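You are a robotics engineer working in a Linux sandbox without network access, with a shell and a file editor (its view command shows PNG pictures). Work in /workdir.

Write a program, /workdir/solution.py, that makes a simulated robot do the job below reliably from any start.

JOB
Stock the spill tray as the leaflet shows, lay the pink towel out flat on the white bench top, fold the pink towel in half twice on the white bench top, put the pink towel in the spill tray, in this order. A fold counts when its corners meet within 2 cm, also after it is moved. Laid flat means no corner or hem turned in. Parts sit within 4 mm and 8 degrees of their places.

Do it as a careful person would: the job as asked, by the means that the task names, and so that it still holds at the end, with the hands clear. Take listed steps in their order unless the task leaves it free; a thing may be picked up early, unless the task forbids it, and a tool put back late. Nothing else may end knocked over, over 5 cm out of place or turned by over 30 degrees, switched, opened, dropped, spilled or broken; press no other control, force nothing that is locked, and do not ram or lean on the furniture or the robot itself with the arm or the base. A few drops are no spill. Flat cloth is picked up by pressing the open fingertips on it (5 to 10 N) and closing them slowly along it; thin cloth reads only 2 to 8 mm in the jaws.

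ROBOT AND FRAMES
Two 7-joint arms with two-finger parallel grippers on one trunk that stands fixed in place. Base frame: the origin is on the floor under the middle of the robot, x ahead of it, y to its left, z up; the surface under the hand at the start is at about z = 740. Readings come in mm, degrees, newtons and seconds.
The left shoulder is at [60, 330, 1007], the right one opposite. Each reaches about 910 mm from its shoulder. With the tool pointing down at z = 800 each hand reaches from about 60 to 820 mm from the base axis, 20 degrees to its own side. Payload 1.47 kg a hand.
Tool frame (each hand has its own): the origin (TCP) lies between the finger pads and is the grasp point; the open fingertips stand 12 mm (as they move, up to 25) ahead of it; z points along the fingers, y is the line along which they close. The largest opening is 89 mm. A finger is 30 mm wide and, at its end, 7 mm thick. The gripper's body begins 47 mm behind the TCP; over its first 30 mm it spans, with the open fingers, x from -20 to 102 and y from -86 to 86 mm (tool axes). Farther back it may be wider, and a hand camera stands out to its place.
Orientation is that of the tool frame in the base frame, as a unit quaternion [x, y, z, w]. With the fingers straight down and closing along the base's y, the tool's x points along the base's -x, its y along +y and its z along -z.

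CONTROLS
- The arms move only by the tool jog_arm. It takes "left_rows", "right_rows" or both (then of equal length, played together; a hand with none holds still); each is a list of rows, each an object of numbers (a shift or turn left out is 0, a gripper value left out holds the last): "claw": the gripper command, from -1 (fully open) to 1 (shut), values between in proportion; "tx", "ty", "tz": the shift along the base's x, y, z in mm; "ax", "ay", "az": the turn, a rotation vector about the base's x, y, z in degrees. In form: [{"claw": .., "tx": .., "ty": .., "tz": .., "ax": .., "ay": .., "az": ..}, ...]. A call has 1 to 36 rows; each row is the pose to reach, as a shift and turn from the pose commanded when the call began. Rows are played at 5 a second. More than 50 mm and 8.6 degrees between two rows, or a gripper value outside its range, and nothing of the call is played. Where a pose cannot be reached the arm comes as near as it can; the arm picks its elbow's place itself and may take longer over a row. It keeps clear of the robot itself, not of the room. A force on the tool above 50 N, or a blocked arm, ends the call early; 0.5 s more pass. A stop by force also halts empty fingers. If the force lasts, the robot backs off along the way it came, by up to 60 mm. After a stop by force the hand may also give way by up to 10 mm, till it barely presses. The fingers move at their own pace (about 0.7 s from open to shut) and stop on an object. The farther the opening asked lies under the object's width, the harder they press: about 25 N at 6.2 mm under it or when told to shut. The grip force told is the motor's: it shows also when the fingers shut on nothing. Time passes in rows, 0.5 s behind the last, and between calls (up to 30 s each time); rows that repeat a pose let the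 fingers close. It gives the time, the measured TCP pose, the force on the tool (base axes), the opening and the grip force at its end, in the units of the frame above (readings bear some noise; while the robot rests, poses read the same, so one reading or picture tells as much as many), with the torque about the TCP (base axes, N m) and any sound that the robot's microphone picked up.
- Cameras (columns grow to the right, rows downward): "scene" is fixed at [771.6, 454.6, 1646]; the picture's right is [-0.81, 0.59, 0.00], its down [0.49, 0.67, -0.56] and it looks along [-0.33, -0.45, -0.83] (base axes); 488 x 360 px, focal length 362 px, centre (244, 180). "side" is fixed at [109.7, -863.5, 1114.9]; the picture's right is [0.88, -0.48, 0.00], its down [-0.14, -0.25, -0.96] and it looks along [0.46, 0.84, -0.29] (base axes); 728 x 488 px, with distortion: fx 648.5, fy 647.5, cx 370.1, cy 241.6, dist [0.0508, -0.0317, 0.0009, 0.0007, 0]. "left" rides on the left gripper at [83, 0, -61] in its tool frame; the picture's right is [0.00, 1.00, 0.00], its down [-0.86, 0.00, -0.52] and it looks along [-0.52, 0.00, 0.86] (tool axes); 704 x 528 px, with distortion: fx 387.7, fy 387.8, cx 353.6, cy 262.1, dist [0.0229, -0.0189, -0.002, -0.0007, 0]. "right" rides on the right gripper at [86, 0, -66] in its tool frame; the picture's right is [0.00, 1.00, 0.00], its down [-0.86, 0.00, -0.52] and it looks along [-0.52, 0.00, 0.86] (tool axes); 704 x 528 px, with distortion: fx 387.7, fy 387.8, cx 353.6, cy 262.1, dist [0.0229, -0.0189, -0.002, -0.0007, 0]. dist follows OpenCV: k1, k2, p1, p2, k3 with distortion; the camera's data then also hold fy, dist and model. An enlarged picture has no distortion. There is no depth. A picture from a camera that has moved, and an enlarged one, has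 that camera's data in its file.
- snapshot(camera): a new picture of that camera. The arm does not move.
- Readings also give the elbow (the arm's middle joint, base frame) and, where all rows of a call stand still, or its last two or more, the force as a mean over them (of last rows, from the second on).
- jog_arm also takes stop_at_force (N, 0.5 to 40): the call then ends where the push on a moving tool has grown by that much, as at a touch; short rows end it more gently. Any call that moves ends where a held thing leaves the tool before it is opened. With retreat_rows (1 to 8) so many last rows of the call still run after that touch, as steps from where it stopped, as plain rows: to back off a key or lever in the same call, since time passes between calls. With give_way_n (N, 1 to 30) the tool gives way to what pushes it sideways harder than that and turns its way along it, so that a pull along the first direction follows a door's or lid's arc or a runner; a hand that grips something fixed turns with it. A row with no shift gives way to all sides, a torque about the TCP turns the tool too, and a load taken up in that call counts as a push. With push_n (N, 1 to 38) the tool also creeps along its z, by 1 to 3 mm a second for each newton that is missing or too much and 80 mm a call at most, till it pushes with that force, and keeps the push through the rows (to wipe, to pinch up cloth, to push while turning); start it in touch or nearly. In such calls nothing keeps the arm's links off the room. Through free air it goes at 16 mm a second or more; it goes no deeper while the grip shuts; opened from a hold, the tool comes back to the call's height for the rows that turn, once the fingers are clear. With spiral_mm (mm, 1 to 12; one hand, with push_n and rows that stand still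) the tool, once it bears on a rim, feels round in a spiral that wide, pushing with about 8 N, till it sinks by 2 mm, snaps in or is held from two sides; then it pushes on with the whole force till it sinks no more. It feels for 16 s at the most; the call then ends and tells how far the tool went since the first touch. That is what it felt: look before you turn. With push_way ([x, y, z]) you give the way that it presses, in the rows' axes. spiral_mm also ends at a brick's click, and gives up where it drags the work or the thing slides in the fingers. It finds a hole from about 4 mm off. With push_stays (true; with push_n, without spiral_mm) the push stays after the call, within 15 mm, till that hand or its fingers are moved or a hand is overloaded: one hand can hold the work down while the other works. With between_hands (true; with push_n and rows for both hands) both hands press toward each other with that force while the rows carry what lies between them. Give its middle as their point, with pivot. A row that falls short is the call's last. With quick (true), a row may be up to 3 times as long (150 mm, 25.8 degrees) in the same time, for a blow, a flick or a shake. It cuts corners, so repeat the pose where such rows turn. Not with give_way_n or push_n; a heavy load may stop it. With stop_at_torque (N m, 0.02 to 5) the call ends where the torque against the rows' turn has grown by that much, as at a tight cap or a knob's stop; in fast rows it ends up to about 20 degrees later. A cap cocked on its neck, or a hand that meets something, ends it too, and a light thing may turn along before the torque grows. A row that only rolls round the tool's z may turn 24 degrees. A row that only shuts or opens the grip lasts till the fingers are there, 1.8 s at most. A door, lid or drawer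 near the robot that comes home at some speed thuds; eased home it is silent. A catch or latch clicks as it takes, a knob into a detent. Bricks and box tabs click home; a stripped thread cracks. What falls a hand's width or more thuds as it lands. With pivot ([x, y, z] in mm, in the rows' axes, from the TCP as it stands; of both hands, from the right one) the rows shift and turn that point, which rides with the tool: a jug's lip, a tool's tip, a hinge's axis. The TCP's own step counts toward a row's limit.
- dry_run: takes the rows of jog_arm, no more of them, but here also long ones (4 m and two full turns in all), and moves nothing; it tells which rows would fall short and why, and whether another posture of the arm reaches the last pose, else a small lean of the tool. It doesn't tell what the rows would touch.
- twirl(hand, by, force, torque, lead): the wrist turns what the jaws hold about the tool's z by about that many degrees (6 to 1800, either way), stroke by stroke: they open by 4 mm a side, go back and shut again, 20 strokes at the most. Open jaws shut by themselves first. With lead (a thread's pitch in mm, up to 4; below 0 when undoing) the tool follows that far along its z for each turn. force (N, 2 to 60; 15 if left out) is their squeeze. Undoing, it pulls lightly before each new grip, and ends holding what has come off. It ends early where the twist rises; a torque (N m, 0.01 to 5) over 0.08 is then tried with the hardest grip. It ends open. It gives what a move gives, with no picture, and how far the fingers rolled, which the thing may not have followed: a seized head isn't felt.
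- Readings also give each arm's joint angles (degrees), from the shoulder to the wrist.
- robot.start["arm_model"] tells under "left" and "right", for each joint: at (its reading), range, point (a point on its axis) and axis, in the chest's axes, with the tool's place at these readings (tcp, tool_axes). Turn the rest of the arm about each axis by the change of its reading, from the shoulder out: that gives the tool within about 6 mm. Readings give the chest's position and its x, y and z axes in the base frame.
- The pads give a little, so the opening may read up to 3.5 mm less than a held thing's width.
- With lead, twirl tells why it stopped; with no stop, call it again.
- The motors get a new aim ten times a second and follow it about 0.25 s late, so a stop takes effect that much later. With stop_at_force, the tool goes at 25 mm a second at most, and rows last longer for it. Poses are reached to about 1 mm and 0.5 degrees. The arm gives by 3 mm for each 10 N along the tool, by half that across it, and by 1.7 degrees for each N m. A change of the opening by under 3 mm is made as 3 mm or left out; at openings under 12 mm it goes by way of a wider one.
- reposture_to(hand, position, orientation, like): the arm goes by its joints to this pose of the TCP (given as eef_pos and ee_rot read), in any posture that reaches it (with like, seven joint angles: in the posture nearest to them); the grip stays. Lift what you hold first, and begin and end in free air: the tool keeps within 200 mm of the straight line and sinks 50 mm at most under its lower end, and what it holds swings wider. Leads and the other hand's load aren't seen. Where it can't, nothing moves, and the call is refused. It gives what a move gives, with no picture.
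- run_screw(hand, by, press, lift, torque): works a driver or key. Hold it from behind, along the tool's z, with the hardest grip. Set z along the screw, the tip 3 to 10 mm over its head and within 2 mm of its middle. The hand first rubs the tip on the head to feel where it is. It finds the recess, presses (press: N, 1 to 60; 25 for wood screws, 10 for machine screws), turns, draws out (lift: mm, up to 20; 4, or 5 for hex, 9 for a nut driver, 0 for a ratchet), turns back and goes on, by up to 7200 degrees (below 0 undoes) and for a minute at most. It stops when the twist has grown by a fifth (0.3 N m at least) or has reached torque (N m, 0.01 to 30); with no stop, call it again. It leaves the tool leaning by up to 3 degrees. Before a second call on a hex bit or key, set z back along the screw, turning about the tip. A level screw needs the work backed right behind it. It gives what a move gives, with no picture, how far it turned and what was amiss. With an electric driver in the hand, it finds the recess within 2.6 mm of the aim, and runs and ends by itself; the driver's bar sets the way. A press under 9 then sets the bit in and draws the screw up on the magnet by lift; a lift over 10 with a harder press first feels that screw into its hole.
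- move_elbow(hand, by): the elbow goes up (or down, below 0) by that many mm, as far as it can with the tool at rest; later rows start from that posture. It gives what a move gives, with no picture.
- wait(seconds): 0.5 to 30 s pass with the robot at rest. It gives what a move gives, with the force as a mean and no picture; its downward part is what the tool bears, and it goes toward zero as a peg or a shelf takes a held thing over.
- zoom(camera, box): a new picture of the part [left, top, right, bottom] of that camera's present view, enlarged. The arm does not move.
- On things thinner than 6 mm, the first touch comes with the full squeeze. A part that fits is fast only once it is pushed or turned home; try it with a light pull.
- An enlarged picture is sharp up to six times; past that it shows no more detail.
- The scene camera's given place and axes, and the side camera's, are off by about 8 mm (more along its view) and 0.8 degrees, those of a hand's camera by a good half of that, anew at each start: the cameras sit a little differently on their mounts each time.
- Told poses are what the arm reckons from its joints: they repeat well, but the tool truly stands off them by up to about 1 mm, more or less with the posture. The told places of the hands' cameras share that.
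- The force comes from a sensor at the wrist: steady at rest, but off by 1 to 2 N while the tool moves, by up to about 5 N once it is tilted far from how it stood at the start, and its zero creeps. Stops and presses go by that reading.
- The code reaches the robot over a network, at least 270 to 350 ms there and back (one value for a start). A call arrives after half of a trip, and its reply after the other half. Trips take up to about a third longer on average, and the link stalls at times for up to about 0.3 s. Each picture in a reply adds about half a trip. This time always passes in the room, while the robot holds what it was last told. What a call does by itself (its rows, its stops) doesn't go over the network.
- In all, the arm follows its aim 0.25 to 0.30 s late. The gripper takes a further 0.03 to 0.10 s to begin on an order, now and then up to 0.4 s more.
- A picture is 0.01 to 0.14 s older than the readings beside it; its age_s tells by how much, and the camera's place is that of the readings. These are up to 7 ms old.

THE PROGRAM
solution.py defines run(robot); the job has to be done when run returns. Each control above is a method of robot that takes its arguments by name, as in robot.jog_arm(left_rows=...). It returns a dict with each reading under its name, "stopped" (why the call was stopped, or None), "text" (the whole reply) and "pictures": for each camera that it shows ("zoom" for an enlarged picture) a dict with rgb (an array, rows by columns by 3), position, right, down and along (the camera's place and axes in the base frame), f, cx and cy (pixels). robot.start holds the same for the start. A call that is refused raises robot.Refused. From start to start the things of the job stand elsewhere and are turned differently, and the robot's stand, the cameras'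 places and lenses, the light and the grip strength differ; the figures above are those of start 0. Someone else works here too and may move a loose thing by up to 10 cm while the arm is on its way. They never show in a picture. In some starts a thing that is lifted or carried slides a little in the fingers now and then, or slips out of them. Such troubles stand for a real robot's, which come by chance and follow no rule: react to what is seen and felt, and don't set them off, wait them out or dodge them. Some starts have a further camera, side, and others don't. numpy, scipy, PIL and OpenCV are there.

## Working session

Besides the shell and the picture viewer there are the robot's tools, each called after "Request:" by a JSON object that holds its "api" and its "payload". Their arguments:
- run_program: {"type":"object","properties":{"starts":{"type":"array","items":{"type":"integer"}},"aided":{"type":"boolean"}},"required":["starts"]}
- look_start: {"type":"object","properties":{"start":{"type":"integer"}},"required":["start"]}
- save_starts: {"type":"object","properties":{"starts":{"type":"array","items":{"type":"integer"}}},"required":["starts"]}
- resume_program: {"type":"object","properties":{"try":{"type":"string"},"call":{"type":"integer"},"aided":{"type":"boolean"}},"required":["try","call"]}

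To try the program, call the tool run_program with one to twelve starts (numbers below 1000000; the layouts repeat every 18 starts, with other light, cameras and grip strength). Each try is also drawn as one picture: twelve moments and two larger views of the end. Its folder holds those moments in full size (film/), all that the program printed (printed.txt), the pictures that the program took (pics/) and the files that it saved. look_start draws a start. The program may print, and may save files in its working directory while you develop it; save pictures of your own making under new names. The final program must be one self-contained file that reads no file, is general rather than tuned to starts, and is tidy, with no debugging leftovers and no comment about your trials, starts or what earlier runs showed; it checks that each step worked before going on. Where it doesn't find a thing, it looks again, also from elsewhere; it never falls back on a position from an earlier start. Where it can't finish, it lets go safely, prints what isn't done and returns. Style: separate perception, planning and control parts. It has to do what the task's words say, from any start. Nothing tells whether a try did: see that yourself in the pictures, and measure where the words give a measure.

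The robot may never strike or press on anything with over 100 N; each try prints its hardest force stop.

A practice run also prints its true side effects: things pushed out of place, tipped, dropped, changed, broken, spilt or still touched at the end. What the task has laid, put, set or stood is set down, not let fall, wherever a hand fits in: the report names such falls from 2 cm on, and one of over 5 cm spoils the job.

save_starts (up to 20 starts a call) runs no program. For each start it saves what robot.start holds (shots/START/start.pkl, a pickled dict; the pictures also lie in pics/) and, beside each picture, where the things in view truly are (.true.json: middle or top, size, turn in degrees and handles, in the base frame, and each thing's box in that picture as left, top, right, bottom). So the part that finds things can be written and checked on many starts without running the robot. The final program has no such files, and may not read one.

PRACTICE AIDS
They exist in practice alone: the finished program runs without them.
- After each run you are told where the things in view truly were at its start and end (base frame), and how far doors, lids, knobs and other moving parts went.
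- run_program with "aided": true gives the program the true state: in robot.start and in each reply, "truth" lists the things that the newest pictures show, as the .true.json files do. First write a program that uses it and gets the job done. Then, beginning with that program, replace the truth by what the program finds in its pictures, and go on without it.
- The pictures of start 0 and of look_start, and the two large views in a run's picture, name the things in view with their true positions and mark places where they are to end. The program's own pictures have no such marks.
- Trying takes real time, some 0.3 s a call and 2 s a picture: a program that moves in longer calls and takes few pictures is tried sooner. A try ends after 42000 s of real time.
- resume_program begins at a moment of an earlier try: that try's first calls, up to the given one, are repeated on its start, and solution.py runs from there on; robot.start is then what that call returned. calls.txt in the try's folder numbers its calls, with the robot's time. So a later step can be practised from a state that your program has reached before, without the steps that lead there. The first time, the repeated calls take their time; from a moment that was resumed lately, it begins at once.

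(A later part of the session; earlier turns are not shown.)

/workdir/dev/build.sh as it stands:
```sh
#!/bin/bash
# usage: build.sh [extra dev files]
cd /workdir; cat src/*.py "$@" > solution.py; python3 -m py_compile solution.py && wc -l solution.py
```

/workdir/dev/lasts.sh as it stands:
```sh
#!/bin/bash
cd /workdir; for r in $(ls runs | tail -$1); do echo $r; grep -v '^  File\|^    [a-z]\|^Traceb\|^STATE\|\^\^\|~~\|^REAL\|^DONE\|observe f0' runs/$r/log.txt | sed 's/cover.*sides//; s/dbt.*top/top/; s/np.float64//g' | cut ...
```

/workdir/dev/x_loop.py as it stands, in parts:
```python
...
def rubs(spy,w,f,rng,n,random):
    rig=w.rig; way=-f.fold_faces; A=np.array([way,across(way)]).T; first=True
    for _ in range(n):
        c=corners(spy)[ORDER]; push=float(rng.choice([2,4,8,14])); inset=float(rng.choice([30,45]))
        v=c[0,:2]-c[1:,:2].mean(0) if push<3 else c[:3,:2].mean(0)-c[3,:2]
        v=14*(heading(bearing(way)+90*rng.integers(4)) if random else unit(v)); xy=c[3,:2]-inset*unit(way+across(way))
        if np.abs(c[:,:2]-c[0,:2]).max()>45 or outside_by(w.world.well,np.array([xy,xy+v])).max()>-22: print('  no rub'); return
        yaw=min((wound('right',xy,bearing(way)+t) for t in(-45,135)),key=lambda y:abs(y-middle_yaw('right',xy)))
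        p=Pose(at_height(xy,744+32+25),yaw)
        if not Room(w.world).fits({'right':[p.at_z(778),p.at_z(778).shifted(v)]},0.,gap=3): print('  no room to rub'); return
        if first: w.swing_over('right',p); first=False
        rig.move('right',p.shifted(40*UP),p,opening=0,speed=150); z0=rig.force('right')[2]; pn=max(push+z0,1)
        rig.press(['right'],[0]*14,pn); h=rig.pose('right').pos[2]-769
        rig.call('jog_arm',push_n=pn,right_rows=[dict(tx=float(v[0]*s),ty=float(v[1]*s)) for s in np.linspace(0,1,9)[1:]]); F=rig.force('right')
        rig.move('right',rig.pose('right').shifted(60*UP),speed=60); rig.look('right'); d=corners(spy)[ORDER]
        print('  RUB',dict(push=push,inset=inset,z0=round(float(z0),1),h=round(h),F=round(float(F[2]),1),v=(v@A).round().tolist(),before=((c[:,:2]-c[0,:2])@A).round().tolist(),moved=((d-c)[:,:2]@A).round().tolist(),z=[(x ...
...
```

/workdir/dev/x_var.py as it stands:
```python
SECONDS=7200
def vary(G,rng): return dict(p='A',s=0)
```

```bash
cd /workdir && dev/lasts.sh 1 | grep -v RUB; grep RUB runs/$(ls runs | tail -1)/log.txt | sed 's/\.0//g; s/ //g'
```

```text
128_start10
  [2 t885] observe f2  [184 137 182 133] mis [ 5  9 10] top 772  REL [[2, 1], [3, -4], [-10, -2]] z[0, 6, 16, 25] max 13
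  [7] press {'r': (88.8, (770.9), (0.1))}
  [13 t909] observe f2  [184 137 183 131] mis [ 7 10 10] top 772  REL [[1, 1], [3, -3], [-11, -1]] z[0, 6, 15, 25] max 14
  [41] recorded bench right 8 9
  [45 t948] observe f2  [183 138 184 131] mis [7 9 9] top 772  REL [[1, 1], [3, -3], [-11, -1]] z[0, 6, 15, 25] max 14
  [51] press {'r': (15.6, (774.8), (12.53))}
  [52] take {'right': '1@59'} {'r': 15.6}
  [56] before release [[-39,51,47],[-51,51,59],[-76,51,69],[-109,34,62]] [ 2.  0. -1.]
  [58] after release [[9,55,4],[17,48,8],[12,47,16],[-2,51,26]]
  [62 t1005] observe f2  [191 126 169 139] mis [13 10  3] top 777  REL [[8, -7], [3, -8], [-11, -4]] z[0, 4, 12, 22] max 18 well -0 [ 1. 11.]
  [90] recorded tray right 9 9
  [94] press {'r': (0.0, (782.3), (0.64))}
  [99] press {'r': (0.0, (778.6), (9.63))}
  [104] press {'r': (0.0, (789.4), (-0.16))}
RUB{'push':4,'inset':45,'z0':0,'h':13,'F':3.5,'v':[14,-1],'before':[[0,0],[8,-7],[3,-8],[-11,-4]],'moved':[[0,0],[7,-3],[10,-4],[12,-3]],'z':[[0,4,12,22],[0,1,10,21]]}
RUB{'push':14,'inset':45,'z0':-0.1,'h':10,'F':12.7,'v':[14,-1],'before':[[0,0],[15,-10],[13,-12],[1,-7]],'moved':[[0,0],[7,-2],[8,-2],[13,-2]],'z':[[0,1,10,21],[0,0,7,20]]}
RUB{'push':2,'inset':30,'z0':-0.2,'h':20,'F':0.9,'v':[-12,7],'before':[[0,0],[22,-13],[21,-14],[14,-9]],'moved':[[0,0],[-4,3],[-5,5],[-8,6]],'z':[[0,0,7,20],[0,0,9,22]]}
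```

```bash
cd /workdir && sed -i 's/rng.choice(\[2,4,8,14\])/rng.choice([1.5,3,6,10])/; s/rng.choice(\[30,45\])/rng.choice([16,30,45])/' dev/x_loop.py && dev/build.sh dev/x_spy.py dev/x_towel.py dev/x_carry.py dev/x_var.py dev/x_loop.py; df -h /workdir | tail -1; cat dev/ft.py
```

```text
3020 solution.py
/dev/vda        252G   12G   70G  15% /
"""ft.py runs : table of the fold attempts"""
import re,sys,glob
import numpy as np
def table(pats):
  rows=[]
  for run in [r for a in pats for r in sorted(glob.glob('/workdir/runs/'+a),key=lambda r:int(r.split('start')[1]))]:
    for part in open(run+'/log.txt').read().split('\nPAR ')[1:]:
        R=dict(run=run,start=run.split('start')[1],par=eval(part.split('\n')[0].split(' ',1)[1]),ev=[],rel=[],sides=[],at=[],read=[])
        for l in part.splitlines()[1:]:
            m=re.search(r'\[(\d+) t\d+\] observe f(\d).*ang (\S+) sides \[(.*?)\]',l)
            if m:
                if m[2]=='0' and R['ev'][-1:]!=['pinch'] : break
                r=re.search(r'REL (\[\[.*?\]\])',l)
                if r: R['rel'].append(eval(r[1])); R['sides'].append([int(x) for x in m[4].split()]); R['at'].append(int(m[1])); R['ev'].append(('a%s '%m[3] if m[2]=='1' else '')+r[1].replace(' ','').replace('],[','|')[1:-1]+(' M'+re.search(r'max (\d+)',l)[1] if 'max' in l else '')+('W' if 'well' in l else ' d%d'%(R['sides'][-1][0]-R['sides'][-1][2]) if m[2]=='2' else ''))
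                if 'well' in l: break
            m=re.search(r"take \{.*?\} \{'l': (\S+), 'r': (\S+)\}",l)
            if m: R['ev'].append('%s/%s'%(m[1],m[2])); R['read'].append((float(m[1]),float(m[2])))
            m=re.search(r"scoop \{'r': \((\S+),",l)
            if m: R['ev'].append('sc'+m[1])
            m=re.match(r'  (REJECTED|NO PLAN)',l)
            if m: R['ev'].append(m[1][:5]); break
            if 'MISHAP' in l: R['ev'].append(l.split()[-1])
            if 'Error' in l: R['ev'].append(l[:30])
        R['n']=re.search(r'\[(\d+)',part); R['n']=R['n'] and R['n'][1]; rows.append(R)
  return rows
if __name__=='__main__':
    for R in sorted(table(sys.argv[1:]),key=lambda R:str(list(R['par'].values())[0])): print(R['start']+'@'+str(R['n']),''.join(map(str,R['par'].values())),*R['ev'])
```

Request:
{"api": "run_program", "payload": {"starts": [72,73,74,75,76,77,78,79,80,81,82,83], "aided": true}}

```text
start 72: the program ran to its end; ended at 2749 s after 1300 calls; force stops 0; side effects: none; picture: runs/129_start72/film.png
truly, at the start (base frame, mm): spill tray middle [490.0, -303.0, 756.0], turned -81.0 degrees; disinfectant bottle middle [702.0, 285.0, 796.0], turned -88.0 degrees; absorbent shaker middle [304.0, 374.0, 785.0], turned -3.0 degrees; glove pack middle [615.0, 338.0, 782.0], turned 157.0 degrees; waste bag roll middle [610.0, 0.0, 787.0], turned -9.0 degrees; wipe pack middle [514.0, 270.0, 777.0], turned 22.0 degrees; pink towel middle [468.0, 81.0, 760.0], its own corners [[483.0, 97.0, 743.0], [551.0, -11.0, 743.0], [387.0, -33.0, 743.0], [435.0, 246.0, 743.0]], 34% lying open; white bench top top [628.0, -30.0, 740.0], turned -90.0 degrees; spill tray top [456.0, -308.0, 744.0], turned -81.0 degrees
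truly, at the end (base frame, mm): spill tray middle [490.0, -302.0, 756.0], turned -81.0 degrees; disinfectant bottle middle [573.0, -191.0, 800.0], turned 116.0 degrees; absorbent shaker middle [582.0, -245.0, 789.0], turned -160.0 degrees; glove pack middle [589.0, -296.0, 786.0], turned -81.0 degrees; waste bag roll middle [596.0, -335.0, 791.0], turned -136.0 degrees; wipe pack middle [602.0, -383.0, 781.0], turned -171.0 degrees; pink towel middle [370.0, 194.0, 746.0], its own corners [[380.0, -35.0, 743.0], [536.0, 302.0, 743.0], [305.0, 426.0, 748.0], [443.0, 106.0, 743.0]], 66% lying open; spill tray top [456.0, -308.0, 744.0], turned -81.0 degrees

start 73: the program ran to its end; ended at 2843 s after 1419 calls; force stops 0; side effects: none; picture: runs/129_start73/film.png
truly, at the start (base frame, mm): spill tray middle [484.0, -271.0, 756.0], turned 16.0 degrees; disinfectant bottle middle [358.0, 153.0, 796.0], turned -14.0 degrees; absorbent shaker middle [449.0, 480.0, 785.0], turned -115.0 degrees; glove pack middle [440.0, 267.0, 782.0], turned 145.0 degrees; waste bag roll middle [531.0, 184.0, 787.0], turned 37.0 degrees; wipe pack middle [663.0, 102.0, 777.0], turned -154.0 degrees; pink towel middle [420.0, -36.0, 759.0], its own corners [[440.0, -5.0, 743.0], [484.0, -128.0, 743.0], [335.0, -146.0, 743.0], [368.0, 123.0, 743.0]], 35% lying open; white bench top top [628.0, -80.0, 740.0], turned -90.0 degrees; spill tray top [494.0, -304.0, 744.0], turned 16.0 degrees
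truly, at the end (base frame, mm): spill tray middle [484.0, -271.0, 756.0], turned 16.0 degrees; disinfectant bottle middle [363.0, -203.0, 800.0], turned -88.0 degrees; absorbent shaker middle [419.0, -187.0, 789.0], turned -130.0 degrees; glove pack middle [464.0, -174.0, 786.0], turned 16.0 degrees; waste bag roll middle [506.0, -163.0, 791.0], turned -11.0 degrees; wipe pack middle [552.0, -149.0, 781.0], turned -164.0 degrees; pink towel middle [462.0, 197.0, 755.0], its own corners [[371.0, 71.0, 743.0], [553.0, 194.0, 749.0], [387.0, 249.0, 743.0], [579.0, 144.0, 748.0]], 35% lying open; white bench top top [628.0, -80.0, 740.0], turned -90.0 degrees; spill tray top [494.0, -304.0, 744.0], turned 16.0 degrees

start 74: the program ran to its end; ended at 374 s after 228 calls; force stops 0; side effects: none; picture: runs/129_start74/film.png
truly, at the start (base frame, mm): spill tray middle [429.0, -270.0, 756.0], turned 54.0 degrees; disinfectant bottle middle [503.0, 354.0, 796.0], turned -141.0 degrees; absorbent shaker middle [464.0, 249.0, 785.0], turned 12.0 degrees; glove pack middle [371.0, 421.0, 782.0], turned -113.0 degrees; waste bag roll middle [417.0, 346.0, 787.0], turned -64.0 degrees; wipe pack middle [677.0, 159.0, 777.0], turned -98.0 degrees; pink towel middle [420.0, 26.0, 761.0], its own corners [[448.0, 39.0, 743.0], [465.0, -98.0, 743.0], [296.0, -46.0, 743.0], [453.0, 50.0, 806.0]], 30% lying open; white bench top top [578.0, -80.0, 740.0], turned -90.0 degrees; spill tray top [457.0, -290.0, 744.0], turned 54.0 degrees; leaflet middle [740.0, -155.0, 873.0], turned -89.0 degrees
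truly, at the end (base frame, mm): spill tray middle [429.0, -270.0, 756.0], turned 54.0 degrees; disinfectant bottle middle [293.0, -290.0, 800.0], turned -177.0 degrees; absorbent shaker middle [290.0, 270.0, 764.0], turned -113.0 degrees; glove pack middle [371.0, 421.0, 782.0], turned -113.0 degrees; waste bag roll middle [417.0, 346.0, 787.0], turned -64.0 degrees; wipe pack middle [677.0, 159.0, 777.0], turned -98.0 degrees; pink towel middle [420.0, 26.0, 761.0], its own corners [[448.0, 39.0, 743.0], [465.0, -98.0, 743.0], [296.0, -46.0, 743.0], [453.0, 50.0, 806.0]], 30% lying open; white bench top top [578.0, -80.0, 740.0], turned -90.0 degrees; spill tray top [457.0, -290.0, 744.0], turned 54.0 degrees

start 75: the program ran to its end; ended at 2808 s after 1355 calls; force stops 0; side effects: none; picture: runs/129_start75/film.png
truly, at the start (base frame, mm): spill tray middle [477.0, -353.0, 756.0], turned -91.0 degrees; disinfectant bottle middle [304.0, 134.0, 796.0], turned -58.0 degrees; absorbent shaker middle [432.0, 260.0, 785.0], turned -72.0 degrees; glove pack middle [598.0, 238.0, 782.0], turned -166.0 degrees; waste bag roll middle [513.0, 22.0, 787.0], turned 0.0 degrees; wipe pack middle [591.0, -93.0, 777.0], turned -55.0 degrees; pink towel middle [350.0, -32.0, 760.0], its own corners [[371.0, -8.0, 743.0], [414.0, -140.0, 743.0], [258.0, -130.0, 746.0], [331.0, 135.0, 761.0]], 34% lying open; white bench top top [578.0, -130.0, 740.0], turned -90.0 degrees; spill tray top [442.0, -353.0, 744.0], turned -91.0 degrees
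truly, at the end (base frame, mm): spill tray middle [477.0, -353.0, 756.0], turned -91.0 degrees; disinfectant bottle middle [578.0, -259.0, 800.0], turned 92.0 degrees; absorbent shaker middle [576.0, -314.0, 789.0], turned 138.0 degrees; glove pack middle [575.0, -363.0, 786.0], turned 89.0 degrees; waste bag roll middle [575.0, -405.0, 791.0], turned -136.0 degrees; wipe pack middle [574.0, -452.0, 781.0], turned 179.0 degrees; pink towel middle [446.0, 76.0, 743.0], its own corners [[265.0, -68.0, 743.0], [633.0, -53.0, 743.0], [634.0, 217.0, 743.0], [261.0, 210.0, 743.0]], 98% lying open; white bench top top [578.0, -130.0, 740.0], turned -90.0 degrees; spill tray top [442.0, -353.0, 744.0], turned -91.0 degrees; leaflet middle [770.0, -295.0, 873.0], turned -96.0 degrees; reagent jar cap middle [848.0, 480.0, 837.0], turned -75.0 degrees; reagent jar middle [848.0, 480.0, 791.0], turned -75.0 degrees

start 76: the program ran to its end; ended at 2462 s after 1023 calls; force stops 0; side effects: none; picture: runs/129_start76/film.png
truly, at the start (base frame, mm): spill tray middle [388.0, -199.0, 756.0], turned -179.0 degrees; disinfectant bottle middle [307.0, 213.0, 796.0], turned -99.0 degrees; absorbent shaker middle [555.0, 251.0, 785.0], turned 101.0 degrees; glove pack middle [404.0, 327.0, 782.0], turned 59.0 degrees; waste bag roll middle [578.0, 158.0, 787.0], turned -79.0 degrees; wipe pack middle [603.0, 422.0, 777.0], turned 69.0 degrees; pink towel middle [388.0, 94.0, 758.0], its own corners [[414.0, 114.0, 743.0], [454.0, -22.0, 743.0], [296.0, -16.0, 743.0], [369.0, 263.0, 743.0]], 38% lying open; white bench top top [578.0, -30.0, 740.0], turned -90.0 degrees; spill tray top [388.0, -164.0, 744.0], turned -179.0 degrees; leaflet middle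 [737.0, -85.0, 873.0], turned -92.0 degrees
truly, at the end (base frame, mm): spill tray middle [388.0, -199.0, 756.0], turned -179.0 degrees; disinfectant bottle middle [486.0, -297.0, 800.0], turned -170.0 degrees; absorbent shaker middle [431.0, -297.0, 789.0], turned 57.0 degrees; glove pack middle [382.0, -297.0, 786.0], turned 1.0 degrees; waste bag roll middle [339.0, -299.0, 791.0], turned -123.0 degrees; wipe pack middle [293.0, -300.0, 781.0], turned 1.0 degrees; pink towel middle [428.0, 293.0, 751.0], its own corners [[362.0, 379.0, 743.0], [283.0, 218.0, 743.0], [516.0, 91.0, 748.0], [443.0, 284.0, 743.0]], 46% lying open; white bench top top [578.0, -30.0, 740.0], turned -90.0 degrees; spill tray top [388.0, -164.0, 744.0], turned -179.0 degrees

start 77: the simulator could not run this start; take another

start 78: the simulator could not run this start; take another

start 79: the program ran to its end; ended at 2986 s after 1347 calls; force stops 0; side effects: none; picture: runs/129_start79/film.png
truly, at the start (base frame, mm): spill tray middle [535.0, -371.0, 756.0], turned 117.0 degrees; disinfectant bottle middle [429.0, 226.0, 796.0], turned 31.0 degrees; absorbent shaker middle [671.0, 198.0, 785.0], turned -61.0 degrees; glove pack middle [837.0, 176.0, 782.0], turned -168.0 degrees; waste bag roll middle [572.0, -154.0, 787.0], turned -56.0 degrees; wipe pack middle [577.0, 311.0, 777.0], turned -154.0 degrees; pink towel middle [522.0, 19.0, 760.0], its own corners [[540.0, 43.0, 743.0], [610.0, -70.0, 743.0], [456.0, -109.0, 743.0], [522.0, 76.0, 806.0]], 33% lying open; white bench top top [678.0, -130.0, 740.0], turned -90.0 degrees; spill tray top [565.0, -355.0, 744.0], turned 117.0 degrees
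truly, at the end (base frame, mm): spill tray middle [535.0, -371.0, 756.0], turned 117.0 degrees; disinfectant bottle middle [492.0, -503.0, 800.0], turned 88.0 degrees; absorbent shaker middle [466.0, -453.0, 789.0], turned -4.0 degrees; glove pack middle [444.0, -409.0, 786.0], turned -63.0 degrees; waste bag roll middle [425.0, -372.0, 791.0], turned -44.0 degrees; wipe pack middle [404.0, -330.0, 781.0], turned -63.0 degrees; pink towel middle [443.0, 237.0, 762.0], its own corners [[562.0, 212.0, 743.0], [446.0, 232.0, 760.0], [480.0, 227.0, 764.0], [529.0, 330.0, 743.0]], 27% lying open; white bench top top [678.0, -130.0, 740.0], turned -90.0 degrees; spill tray top [566.0, -356.0, 744.0], turned 117.0 degrees

start 80: the program ran to its end; ended at 3034 s after 1413 calls; force stops 0; side effects: none; picture: runs/129_start80/film.png
truly, at the start (base frame, mm): spill tray middle [554.0, -505.0, 756.0], turned -27.0 degrees; disinfectant bottle middle [822.0, 118.0, 796.0], turned 69.0 degrees; absorbent shaker middle [655.0, 259.0, 785.0], turned 141.0 degrees; glove pack middle [398.0, 232.0, 782.0], turned 106.0 degrees; waste bag roll middle [607.0, 342.0, 787.0], turned 57.0 degrees; wipe pack middle [687.0, 168.0, 777.0], turned 147.0 degrees; pink towel middle [465.0, -22.0, 759.0], its own corners [[483.0, -9.0, 743.0], [546.0, -127.0, 743.0], [380.0, -135.0, 743.0], [472.0, 124.0, 743.0]], 36% lying open; white bench top top [678.0, -130.0, 740.0], turned -90.0 degrees; spill tray top [538.0, -536.0, 744.0], turned -27.0 degrees
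truly, at the end (base frame, mm): spill tray middle [554.0, -505.0, 756.0], turned -27.0 degrees; disinfectant bottle middle [514.0, -375.0, 800.0], turned -31.0 degrees; absorbent shaker middle [563.0, -400.0, 789.0], turned -85.0 degrees; glove pack middle [607.0, -421.0, 786.0], turned -27.0 degrees; waste bag roll middle [643.0, -441.0, 791.0], turned -35.0 degrees; wipe pack middle [685.0, -461.0, 781.0], turned 63.0 degrees; pink towel middle [491.0, 148.0, 753.0], its own corners [[354.0, 284.0, 747.0], [464.0, 87.0, 743.0], [468.0, 4.0, 743.0], [466.0, 252.0, 743.0]], 40% lying open; white bench top top [678.0, -130.0, 740.0], turned -90.0 degrees; spill tray top [539.0, -536.0, 744.0], turned -27.0 degrees

start 81: the program ran to its end; ended at 2674 s after 1253 calls; force stops 0; side effects: none; picture: runs/129_start81/film.png
truly, at the start (base frame, mm): spill tray middle [578.0, -310.0, 756.0], turned 1.0 degrees; disinfectant bottle middle [434.0, 280.0, 796.0], turned -34.0 degrees; absorbent shaker middle [378.0, 50.0, 785.0], turned -171.0 degrees; glove pack middle [555.0, 99.0, 782.0], turned -133.0 degrees; waste bag roll middle [645.0, -96.0, 787.0], turned 115.0 degrees; wipe pack middle [609.0, 207.0, 777.0], turned -59.0 degrees; pink towel middle [479.0, -63.0, 760.0], its own corners [[503.0, -29.0, 743.0], [553.0, -155.0, 743.0], [384.0, -171.0, 743.0], [480.0, -6.0, 794.0]], 30% lying open; white bench top top [678.0, -180.0, 740.0], turned -90.0 degrees; spill tray top [578.0, -345.0, 744.0], turned 1.0 degrees
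truly, at the end (base frame, mm): spill tray middle [578.0, -310.0, 756.0], turned 1.0 degrees; disinfectant bottle middle [481.0, -213.0, 800.0], turned -94.0 degrees; absorbent shaker middle [535.0, -212.0, 789.0], turned 72.0 degrees; glove pack middle [585.0, -212.0, 786.0], turned -179.0 degrees; waste bag roll middle [627.0, -212.0, 791.0], turned 85.0 degrees; wipe pack middle [673.0, -210.0, 781.0], turned -89.0 degrees; pink towel middle [411.0, 108.0, 753.0], its own corners [[357.0, 199.0, 764.0], [343.0, 194.0, 766.0], [343.0, 182.0, 771.0], [351.0, 204.0, 743.0]], 26% lying open; white bench top top [678.0, -180.0, 740.0], turned -90.0 degrees; spill tray top [578.0, -345.0, 744.0], turned 1.0 degrees

start 82: the simulator could not run this start; take another

start 83: the program ran to its end; ended at 2739 s after 1274 calls; force stops 0; side effects: none; picture: runs/129_start83/film.png
truly, at the start (base frame, mm): spill tray middle [464.0, -403.0, 756.0], turned -169.0 degrees; disinfectant bottle middle [457.0, 301.0, 796.0], turned 32.0 degrees; absorbent shaker middle [670.0, 161.0, 785.0], turned 103.0 degrees; glove pack middle [444.0, 178.0, 782.0], turned 90.0 degrees; waste bag roll middle [262.0, 197.0, 787.0], turned 137.0 degrees; wipe pack middle [628.0, -170.0, 777.0], turned 75.0 degrees; pink towel middle [339.0, 33.0, 761.0], its own corners [[352.0, 64.0, 743.0], [411.0, -63.0, 743.0], [251.0, -76.0, 743.0], [391.0, 77.0, 787.0]], 28% lying open; white bench top top [578.0, -80.0, 740.0], turned -90.0 degrees; spill tray top [457.0, -369.0, 744.0], turned -169.0 degrees; leaflet middle [767.0, -200.0, 873.0], turned -89.0 degrees
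truly, at the end (base frame, mm): spill tray middle [465.0, -403.0, 756.0], turned -169.0 degrees; disinfectant bottle middle [578.0, -481.0, 800.0], turned -32.0 degrees; absorbent shaker middle [524.0, -491.0, 789.0], turned 68.0 degrees; glove pack middle [476.0, -501.0, 786.0], turned 11.0 degrees; waste bag roll middle [435.0, -509.0, 791.0], turned -120.0 degrees; wipe pack middle [390.0, -519.0, 781.0], turned 101.0 degrees; pink towel middle [445.0, 218.0, 743.0], its own corners [[577.0, 407.0, 743.0], [583.0, 29.0, 747.0], [306.0, 31.0, 746.0], [305.0, 403.0, 743.0]], 100% lying open; white bench top top [578.0, -80.0, 740.0], turned -90.0 degrees; spill tray top [458.0, -369.0, 744.0], turned -169.0 degrees
```

```bash
cd /workdir; ls -d runs/129*; ls runs/129_start77 2>/dev/null | head; for s in 77 78 82; do tail -2 runs/129_start$s/log.txt 2>/dev/null | cut -c1-150; done; sed -i "s#    for part in open#    if not glob.glob(run+'/log.txt'): continue\n    for part in open#" dev/ft.py; python3 dev/ft.py '129_*' | sed 's/ A0//'; tail -32 runs/129_start74/log.txt | cut -c1-170
```

```text
runs/129_start72
runs/129_start73
runs/129_start74
runs/129_start75
runs/129_start76
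runs/129_start77
runs/129_start78
runs/129_start79
runs/129_start80
runs/129_start81
runs/129_start82
runs/129_start83
log.txt
pics
printed.txt
solution.py
  [1278 t2672] observe f0 cover 1.01 mid [510 219] ang 0 sides [374 277 378 273] mis [ 3 12  2] dbt 0.0 | open 0.99 top 749 z[0, 6, 3, 5] d01,12,23,30
PAR 4 {'p': 'A', 's': 0}
  [1264] press {'r': (0.0, np.float64(781.2), np.float64(2.21))}
  RUB {'push': 6.0, 'inset': 30.0, 'z0': -0.2, 'h': 12, 'F': 6.0, 'v': [13.0, 5.0], 'before': [[0.0, 0.0], [17.0, -7.0], [15.0, -12.0], [-2.0, -11.0]]
  [1256 t2621] stretch ('span', 341, 'side', -1.0)
  [1261] smooth [5.0, 4.3] {'l':[[-13,12,-13],[-30,18,-25]],'r':[[-16,-11,-27],[-38,-13,-26]]}
72@300 4.8/4.8 a-6 [1,14|-6,1] a-6 [1,14|-6,1] 11.1/8.0 [4,-8|-9,4|-20,8] M28 d-1 [7,-8|-5,5|-10,11] M25W
72@729 4.0/4.8 a5 [8,17|-1,-2] a6 [8,17|-1,-2] 8.4/6.7 [-2,-2|6,-17|-11,-14] M17 d7 [3,-5|4,-16|-11,-11] M16W
72@1059 4.8/3.6 a-4 [7,14|-6,-2] a-4 [7,14|-6,-2] 6.1/8.0 [0,-8|-13,10|-21,7] M26 d8 [19,-16|6,4|-4,5] M31W
73@295 4.8/4.1 a-3 [12,12|1,4] a-3 [12,12|1,4] 9.1/11.3 [4,1|2,-2|-3,-11] M14 d-11 [12,-9|5,-10|0,-18] M17W
73@625 4.8/4.1 a-3 [4,9|-1,-1] a-3 [4,9|-1,-1] 11.3/10.3 [-1,0|-6,2|-23,-2] M23 d3 [0,-6|-9,-5|-23,-2] M24W
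73@908 4.8/4.3 a-10 [0,9|-2,3] a-10 [0,9|-2,3] 11.3/7.2 [3,-4|-10,10|-19,12] M26 d-1 [5,-16|-15,3|-29,11] M43W
73@1195 4.8/4.1 a0 [11,13|-3,0] a0 [11,13|-3,0] 7.2/10.3 [1,-4|-9,4|-16,-17] M23 d1 [2,-7|-13,2|-26,-5] M28W
75@206 4.1/4.3 a3 [6,12|5,1] a3 [6,12|5,1] 10.8/9.2 [-1,6|-2,-2|-19,-14] M27 d6 [6,-2|1,-10|-16,-11] M23W
75@494 7.1/4.1 a-3 [7,14|1,1] a-3 [7,14|1,1] 9.9/10.4 [1,1|-3,0|-14,-8] M17 d-13 [10,-2|9,-3|2,-6] M10W
75@810 3.6/4.3 a7 [7,11|-1,0] a8 [7,11|-1,0] 10.8/8.0 [-1,0|8,-12|-13,-9] M22 d29 [-2,-4|7,-17|-14,-3] M25W
75@1093 4.8/4.1 a-7 [10,14|1,0] a-7 [10,14|1,0] 10.4/8.0 [2,0|2,2|-15,-5] M18 d-11 [14,-10|13,-10|4,-13] M17W
76@302 NO PL
76@325 3.5/4.8 a2 [2,14|5,0] a2 [2,14|5,0] 7.7/9.0 [-1,5|27,-8|13,-6] M30 d4 carry [5,-10|-11,22|1,5] M35 d-24 REJEC
76@582 6.1/5.1 a-7 [10,13|-1,0] a-7 [10,13|-1,0] 8.3/8.3 [2,-3|-5,8|-28,4] M30 d-7 carry [5,-6|5,47|0,48] M54 d6 REJEC
76@838 6.1/5.1 a-1 [11,12|-2,0] a-1 [11,12|-2,0] 10.2/9.3 [0,-2|-2,-2|-24,-11] M26 d10 carry [5,-7|9,-20|4,-38] M38 d-25 REJEC
77@299 4.8/3.6 a-4 [6,12|2,-4] a-4 [6,12|2,-4] 10.8/8.1 [-3,0|-10,10|-19,8] M20 d-3 [9,-8|5,2|-5,3] M18W
77@588 3.6/4.8 a4 [3,13|-1,5] a4 [3,13|-1,5] 10.8/10.5 [3,0|-2,-10|-13,-10] M18 d18 [9,-7|6,-22|-10,-18] M22W
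77@936 3.9/4.8 a7 [2,10|6,1] a7 [2,10|6,1] 10.8/9.9 [0,7|-3,0|-21,-2] M23 d0 [2,-3|-3,-8|-23,-4] M24W
77@None
78@267 pinch 5.6/6.0
78@307 5.6/4.8 a1 [5,7|-7,-6] a1 [5,7|-7,-6] 9.7/8.0 [-2,-3|17,-16|3,-19] M23 d-18 [9,-4|22,-16|11,-19] M26W
78@632 7.1/4.8 a-5 [9,13|1,-4] a-5 [9,13|1,-4] 11.2/7.1 [1,-4|-12,6|-19,1] M21 d-11 [9,-8|-9,8|-13,9] M27W
78@1113 4.1/5.6 a-7 [9,11|2,3] a-7 [9,11|2,3] 8.8/7.6 [4,1|4,-6|-15,-9] M21 d-16 [17,-7|15,-12|-2,-11] M19W
79@262 4.1/4.3 a2 [-10,10|2,-2] a2 [-10,10|2,-2] 7.5/8.1 [-2,3|6,6|-11,14] M19 d8 [-13,-3|111,151]W
79@516 6.4/4.1 a0 [3,18|1,0] a0 [3,18|1,0] 11.3/8.4 [3,-3|-11,9|-15,12] M23 d4 [7,1|1,19|-3,32] M32W
79@859 pinch 4.9/4.1 carry
79@917 4.9/3.5 a-2 [4,13|4,-4] a-3 [4,13|4,-4] 11.3/10.4 [-4,2|-20,21|-31,20] M37 d12 [9,1|-20,27|-27,31] M46W
79@1126 6.1/5.2 a-10 [2,12|-4,-3] a-10 [2,12|-4,-3] 10.4/7.2 [-3,-6|-19,10|-32,6] M32 d-15 [9,-13|-15,14|-22,16] M42W
80@379 6.4/5.6 a-5 [0,17|-5,2] a-5 [0,17|-5,2] 10.4/8.0 [0,-6|-21,7|-26,6] M29 d20 [6,-10|-29,19|-29,20] M46W
80@620 4.1/6.4 a6 [3,14|-5,1] a6 [3,14|-5,1] 9.2/9.7 [0,-4|-2,-14|-21,-17] M26 d16 [4,-9|1,-20|-17,-18] M24W
80@920 6.4/5.2 a-3 [10,14|8,0] a-3 [10,14|8,0] 8.8/8.4 [1,1|-6,3|-24,1] M25 d-4 [11,-3|3,5|-2,1] M13W
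80@1198 6.0/4.3 a-7 [5,13|4,0] a-7 [5,13|4,0] 10.4/9.9 [0,0|-5,2|-41,1] M41 d-12 [7,-3|3,0|-20,1] M27W
81@218 5.2/3.6 a-4 [1,13|2,-3] a-4 [1,13|2,-3] 10.9/6.8 [-3,1|-10,16|-21,18] M27 d4 [4,1|-4,19|-16,24] M30W
81@514 NO PL
81@695 4.7/3.9 a0 [13,14|1,-3] a0 [13,14|1,-3] 9.1/10.4 [0,-2|-9,9|-24,2] M24 d0 [11,-15|-9,2|-24,0] M38W
81@972 4.7/3.9 a-3 [5,16|6,-5] a-3 [5,16|6,-5] 6.0/10.9 [-5,2|-21,21|-41,14] M43 d15 [5,-14|-24,26|-39,28] M60W
81@1186 4.7/3.9 a-6 [4,9|-1,-9] a-6 [4,9|-1,-9] 10.9/10.4
82@282 7.3/5.6 a-6 [4,14|-3,0] a-5 [4,14|-3,0] 10.6/7.9 [0,-3|3,-10|-11,-9] M14 d-18 [14,-8|14,-13|0,-8] M18W
82@568 4.0/5.0 a7 [3,12|2,-1] a7 [3,12|2,-1] 10.9/7.6 [-2,2|14,-12|-3,-8] M20 d17 [8,-2|18,-18|2,-14] M25W
82@907 5.3/5.9 a5 [-3,8|5,0] a5 [-3,8|5,0] 7.9/6.9 [0,5|21,-4|2,-9] M23 d4 [-4,-1|16,-12|-6,1] M26W
83@265 4.0/4.5 a4 [7,10|0,4] a4 [7,10|0,4] 10.9/9.1 [4,0|2,-2|-11,-7] M16 d4 [8,-7|-1,-7|-16,-3] M24W
83@582 4.0/6.1 a6 [6,11|5,3] a6 [6,11|5,3] 9.6/8.8 [2,6|9,-9|-14,-9] M23 d7 [2,5|3,-14|-21,-5] M26W
83@883 5.6/4.5 a7 [5,14|-5,0] a7 [5,14|-5,0] 10.4/4.5 [-2,-4|14,-19|-8,-21] M23 d16 [12,-11|21,-28|-4,-19] M34W
83@1176 6.7/5.1 carry
  [197 t347] take ('right', False, 'lean', 52, False)
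  [198] FELL SHORT {'right': (array([ 250.,  263., 1039.]), array([193., 301., 841.]), -198, [64.7, 48.3, 51.2, 57.0, -77.3, 113.2, 109.2])} ['row 2 (row 2: the arm would
  [199] FELL SHORT {'right': (array([ 250.,  263., 1086.]), array([ 250.,  263., 1100.]), -192, [70.2, 48.5, 48.7, 46.7, -78.9, 116.9, 102.1])} ['row 2 (row 2: the arm wo
  [200] FELL SHORT {'right': (array([ 250.,  263., 1086.]), array([ 184.,  257., 1100.]), -198, [70.1, 48.5, 48.6, 46.8, -79.0, 116.9, 102.2])} ['row 1 (row 1: the arm wo
  [201] FELL SHORT {'right': (array([ 249.,  263., 1081.]), array([193., 301., 841.]), -198, [69.7, 48.4, 48.8, 48.0, -78.6, 116.5, 103.1])} ['row 2 (row 2: the arm would
  [202 t353] measure ('right', 'absorben', '[-0.6 -0.3  0.3] 0.0 LYING 162 | z735 tilt90')
  [203] FELL SHORT {'right': (array([ 249.,  263., 1081.]), array([233., 288., 808.]), -198, [69.7, 48.4, 48.8, 48.0, -78.6, 116.5, 103.0])} ['row 1 (row 1: the arm would
  [204 t355] measure ('right', 'absorben', '[-0.6 -0.3  0.3] 0.0 LYING 162 | z735 tilt90')
  [205] FELL SHORT {'right': (array([ 252.,  265., 1040.]), array([279., 273., 770.]), -198, [64.9, 49.1, 51.9, 56.2, -79.0, 113.8, 109.7])} ['row 2 (row 2: the arm would
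  [207] FELL SHORT {'right': (array([ 252.,  265., 1041.]), array([193., 301., 841.]), -198, [64.9, 49.1, 51.9, 56.2, -79.0, 113.8, 109.7])} ['row 1 (row 1: the arm would
  [207 t360] take ('right', False, 'lean', 52, False)
  [208] FELL SHORT {'right': (array([ 252.,  265., 1041.]), array([193., 301., 841.]), -198, [64.9, 49.1, 51.9, 56.2, -79.0, 113.8, 109.7])} ['row 2 (row 2: the arm would
  [209] FELL SHORT {'right': (array([ 252.,  261., 1087.]), array([ 251.,  260., 1100.]), -193, [69.1, 48.2, 49.9, 48.2, -79.9, 117.1, 103.5])} ['row 2 (row 2: the arm wo
  [210] FELL SHORT {'right': (array([ 252.,  261., 1087.]), array([ 184.,  257., 1100.]), -198, [69.1, 48.1, 49.9, 48.3, -79.9, 117.1, 103.5])} ['row 1 (row 1: the arm wo
  [211] FELL SHORT {'right': (array([ 250.,  262., 1084.]), array([193., 301., 841.]), -198, [68.9, 48.1, 50.0, 48.9, -79.7, 116.9, 104.1])} ['row 2 (row 2: the arm would
  [212 t366] measure ('right', 'absorben', '[-0.6 -0.5  0.3] 0.0 LYING 162 | z735 tilt90')
  [213] FELL SHORT {'right': (array([ 250.,  262., 1084.]), array([233., 288., 808.]), -198, [68.9, 48.1, 50.0, 48.9, -79.7, 116.9, 104.1])} ['row 1 (row 1: the arm would
  [214 t368] measure ('right', 'absorben', '[-0.6 -0.5  0.3] 0.0 LYING 162 | z735 tilt90')
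  [215] FELL SHORT {'right': (array([ 254.,  263., 1042.]), array([279., 273., 770.]), -198, [65.1, 47.9, 50.0, 57.3, -77.7, 112.9, 110.6])} ['row 2 (row 2: the arm would
  [217] FELL SHORT {'right': (array([ 254.,  263., 1042.]), array([193., 301., 841.]), -198, [65.1, 47.9, 50.0, 57.3, -77.7, 112.9, 110.6])} ['row 1 (row 1: the arm would
  [217 t374] take ('right', False, 'lean', 52, False)
Traceback (most recent call last):
  File "solution.py", line 3018, in run
    do_stock(spy,w); print('TOWEL from',spy.n); spy.data=[]; f=Folder(w); trace_towel(spy,w,f); cycle(spy,w,f,vary,SECONDS)
    ~~~~~~~~^^^^^^^
  File "solution.py", line 2690, in do_stock
    st.stock(it); print('STOCKED',it.name,spy.ferr(it,w.world.pocket(it)),w.rig.reading['time'],spy.n)
    ~~~~~~~~^^^^
  File "solution.py", line 2089, in stock
    raise Trouble(f"the {item.name} is not in its pocket")
<run_path>.Trouble: the absorbent shaker is not in its pocket
REAL 307 {'jog_arm': 216, 'reposture_to': 24, 'snapshot': 42} 48 pics
```

```bash
cd /workdir; wc -l src/*.py; cat dev/build.sh; cat src/z_run.py; ls runs 2>/dev/null | tail -3; ls
```

```text
   234 src/a_geometry.py
   139 src/b_things.py
   225 src/c_percept.py
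   231 src/d_percept2.py
   140 src/e_cloth.py
   337 src/h_plan.py
   459 src/i_cloth_plan.py
   154 src/m_control.py
   141 src/p_bench.py
   198 src/q_stock.py
   343 src/r_towel.py
    30 src/z_run.py
  2631 total
#!/bin/bash
# usage: build.sh [extra dev files]
cd /workdir; cat src/*.py "$@" > solution.py; python3 -m py_compile solution.py && wc -l solution.py


# ======================================================================================
# The job as a whole
# ======================================================================================

def clear_hands(worker):
    """Set down whatever the hands still hold, let go of it, and take them out of the way."""
    rig = worker.rig
    for hand in HANDS:
        if rig.is_gripping(hand):
            rig.move(hand, rig.pose(hand).at_z(LAY_Z), stop_at_force=3, speed=25)
        rig.grip({hand: min(rig.opening(hand) + 30, FULL_OPENING)})
    for hand in HANDS:
        worker.park(hand)


def run(robot):
    worker = Worker(robot)
    stocker, folder = Stocker(worker), Folder(worker)
    try:
        worker.survey()
        for item in KIT:
            stocker.stock(item)
        folder.finish()
        print("Done: the tray is stocked, and the folded towel lies in it.")
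    except (Trouble, robot.Refused) as trouble:
        undone = [f"put the {item.name} in its pocket" for item in KIT if item not in worker.world.stocked]
        print(f"Stopped: {trouble}. Not done: {'; '.join(undone + folder.steps_left())}.")
    clear_hands(worker)
129_start81
129_start82
129_start83
__pycache__
dev
pics
runs
shots
solution.py
src
src_old
start0
view
```

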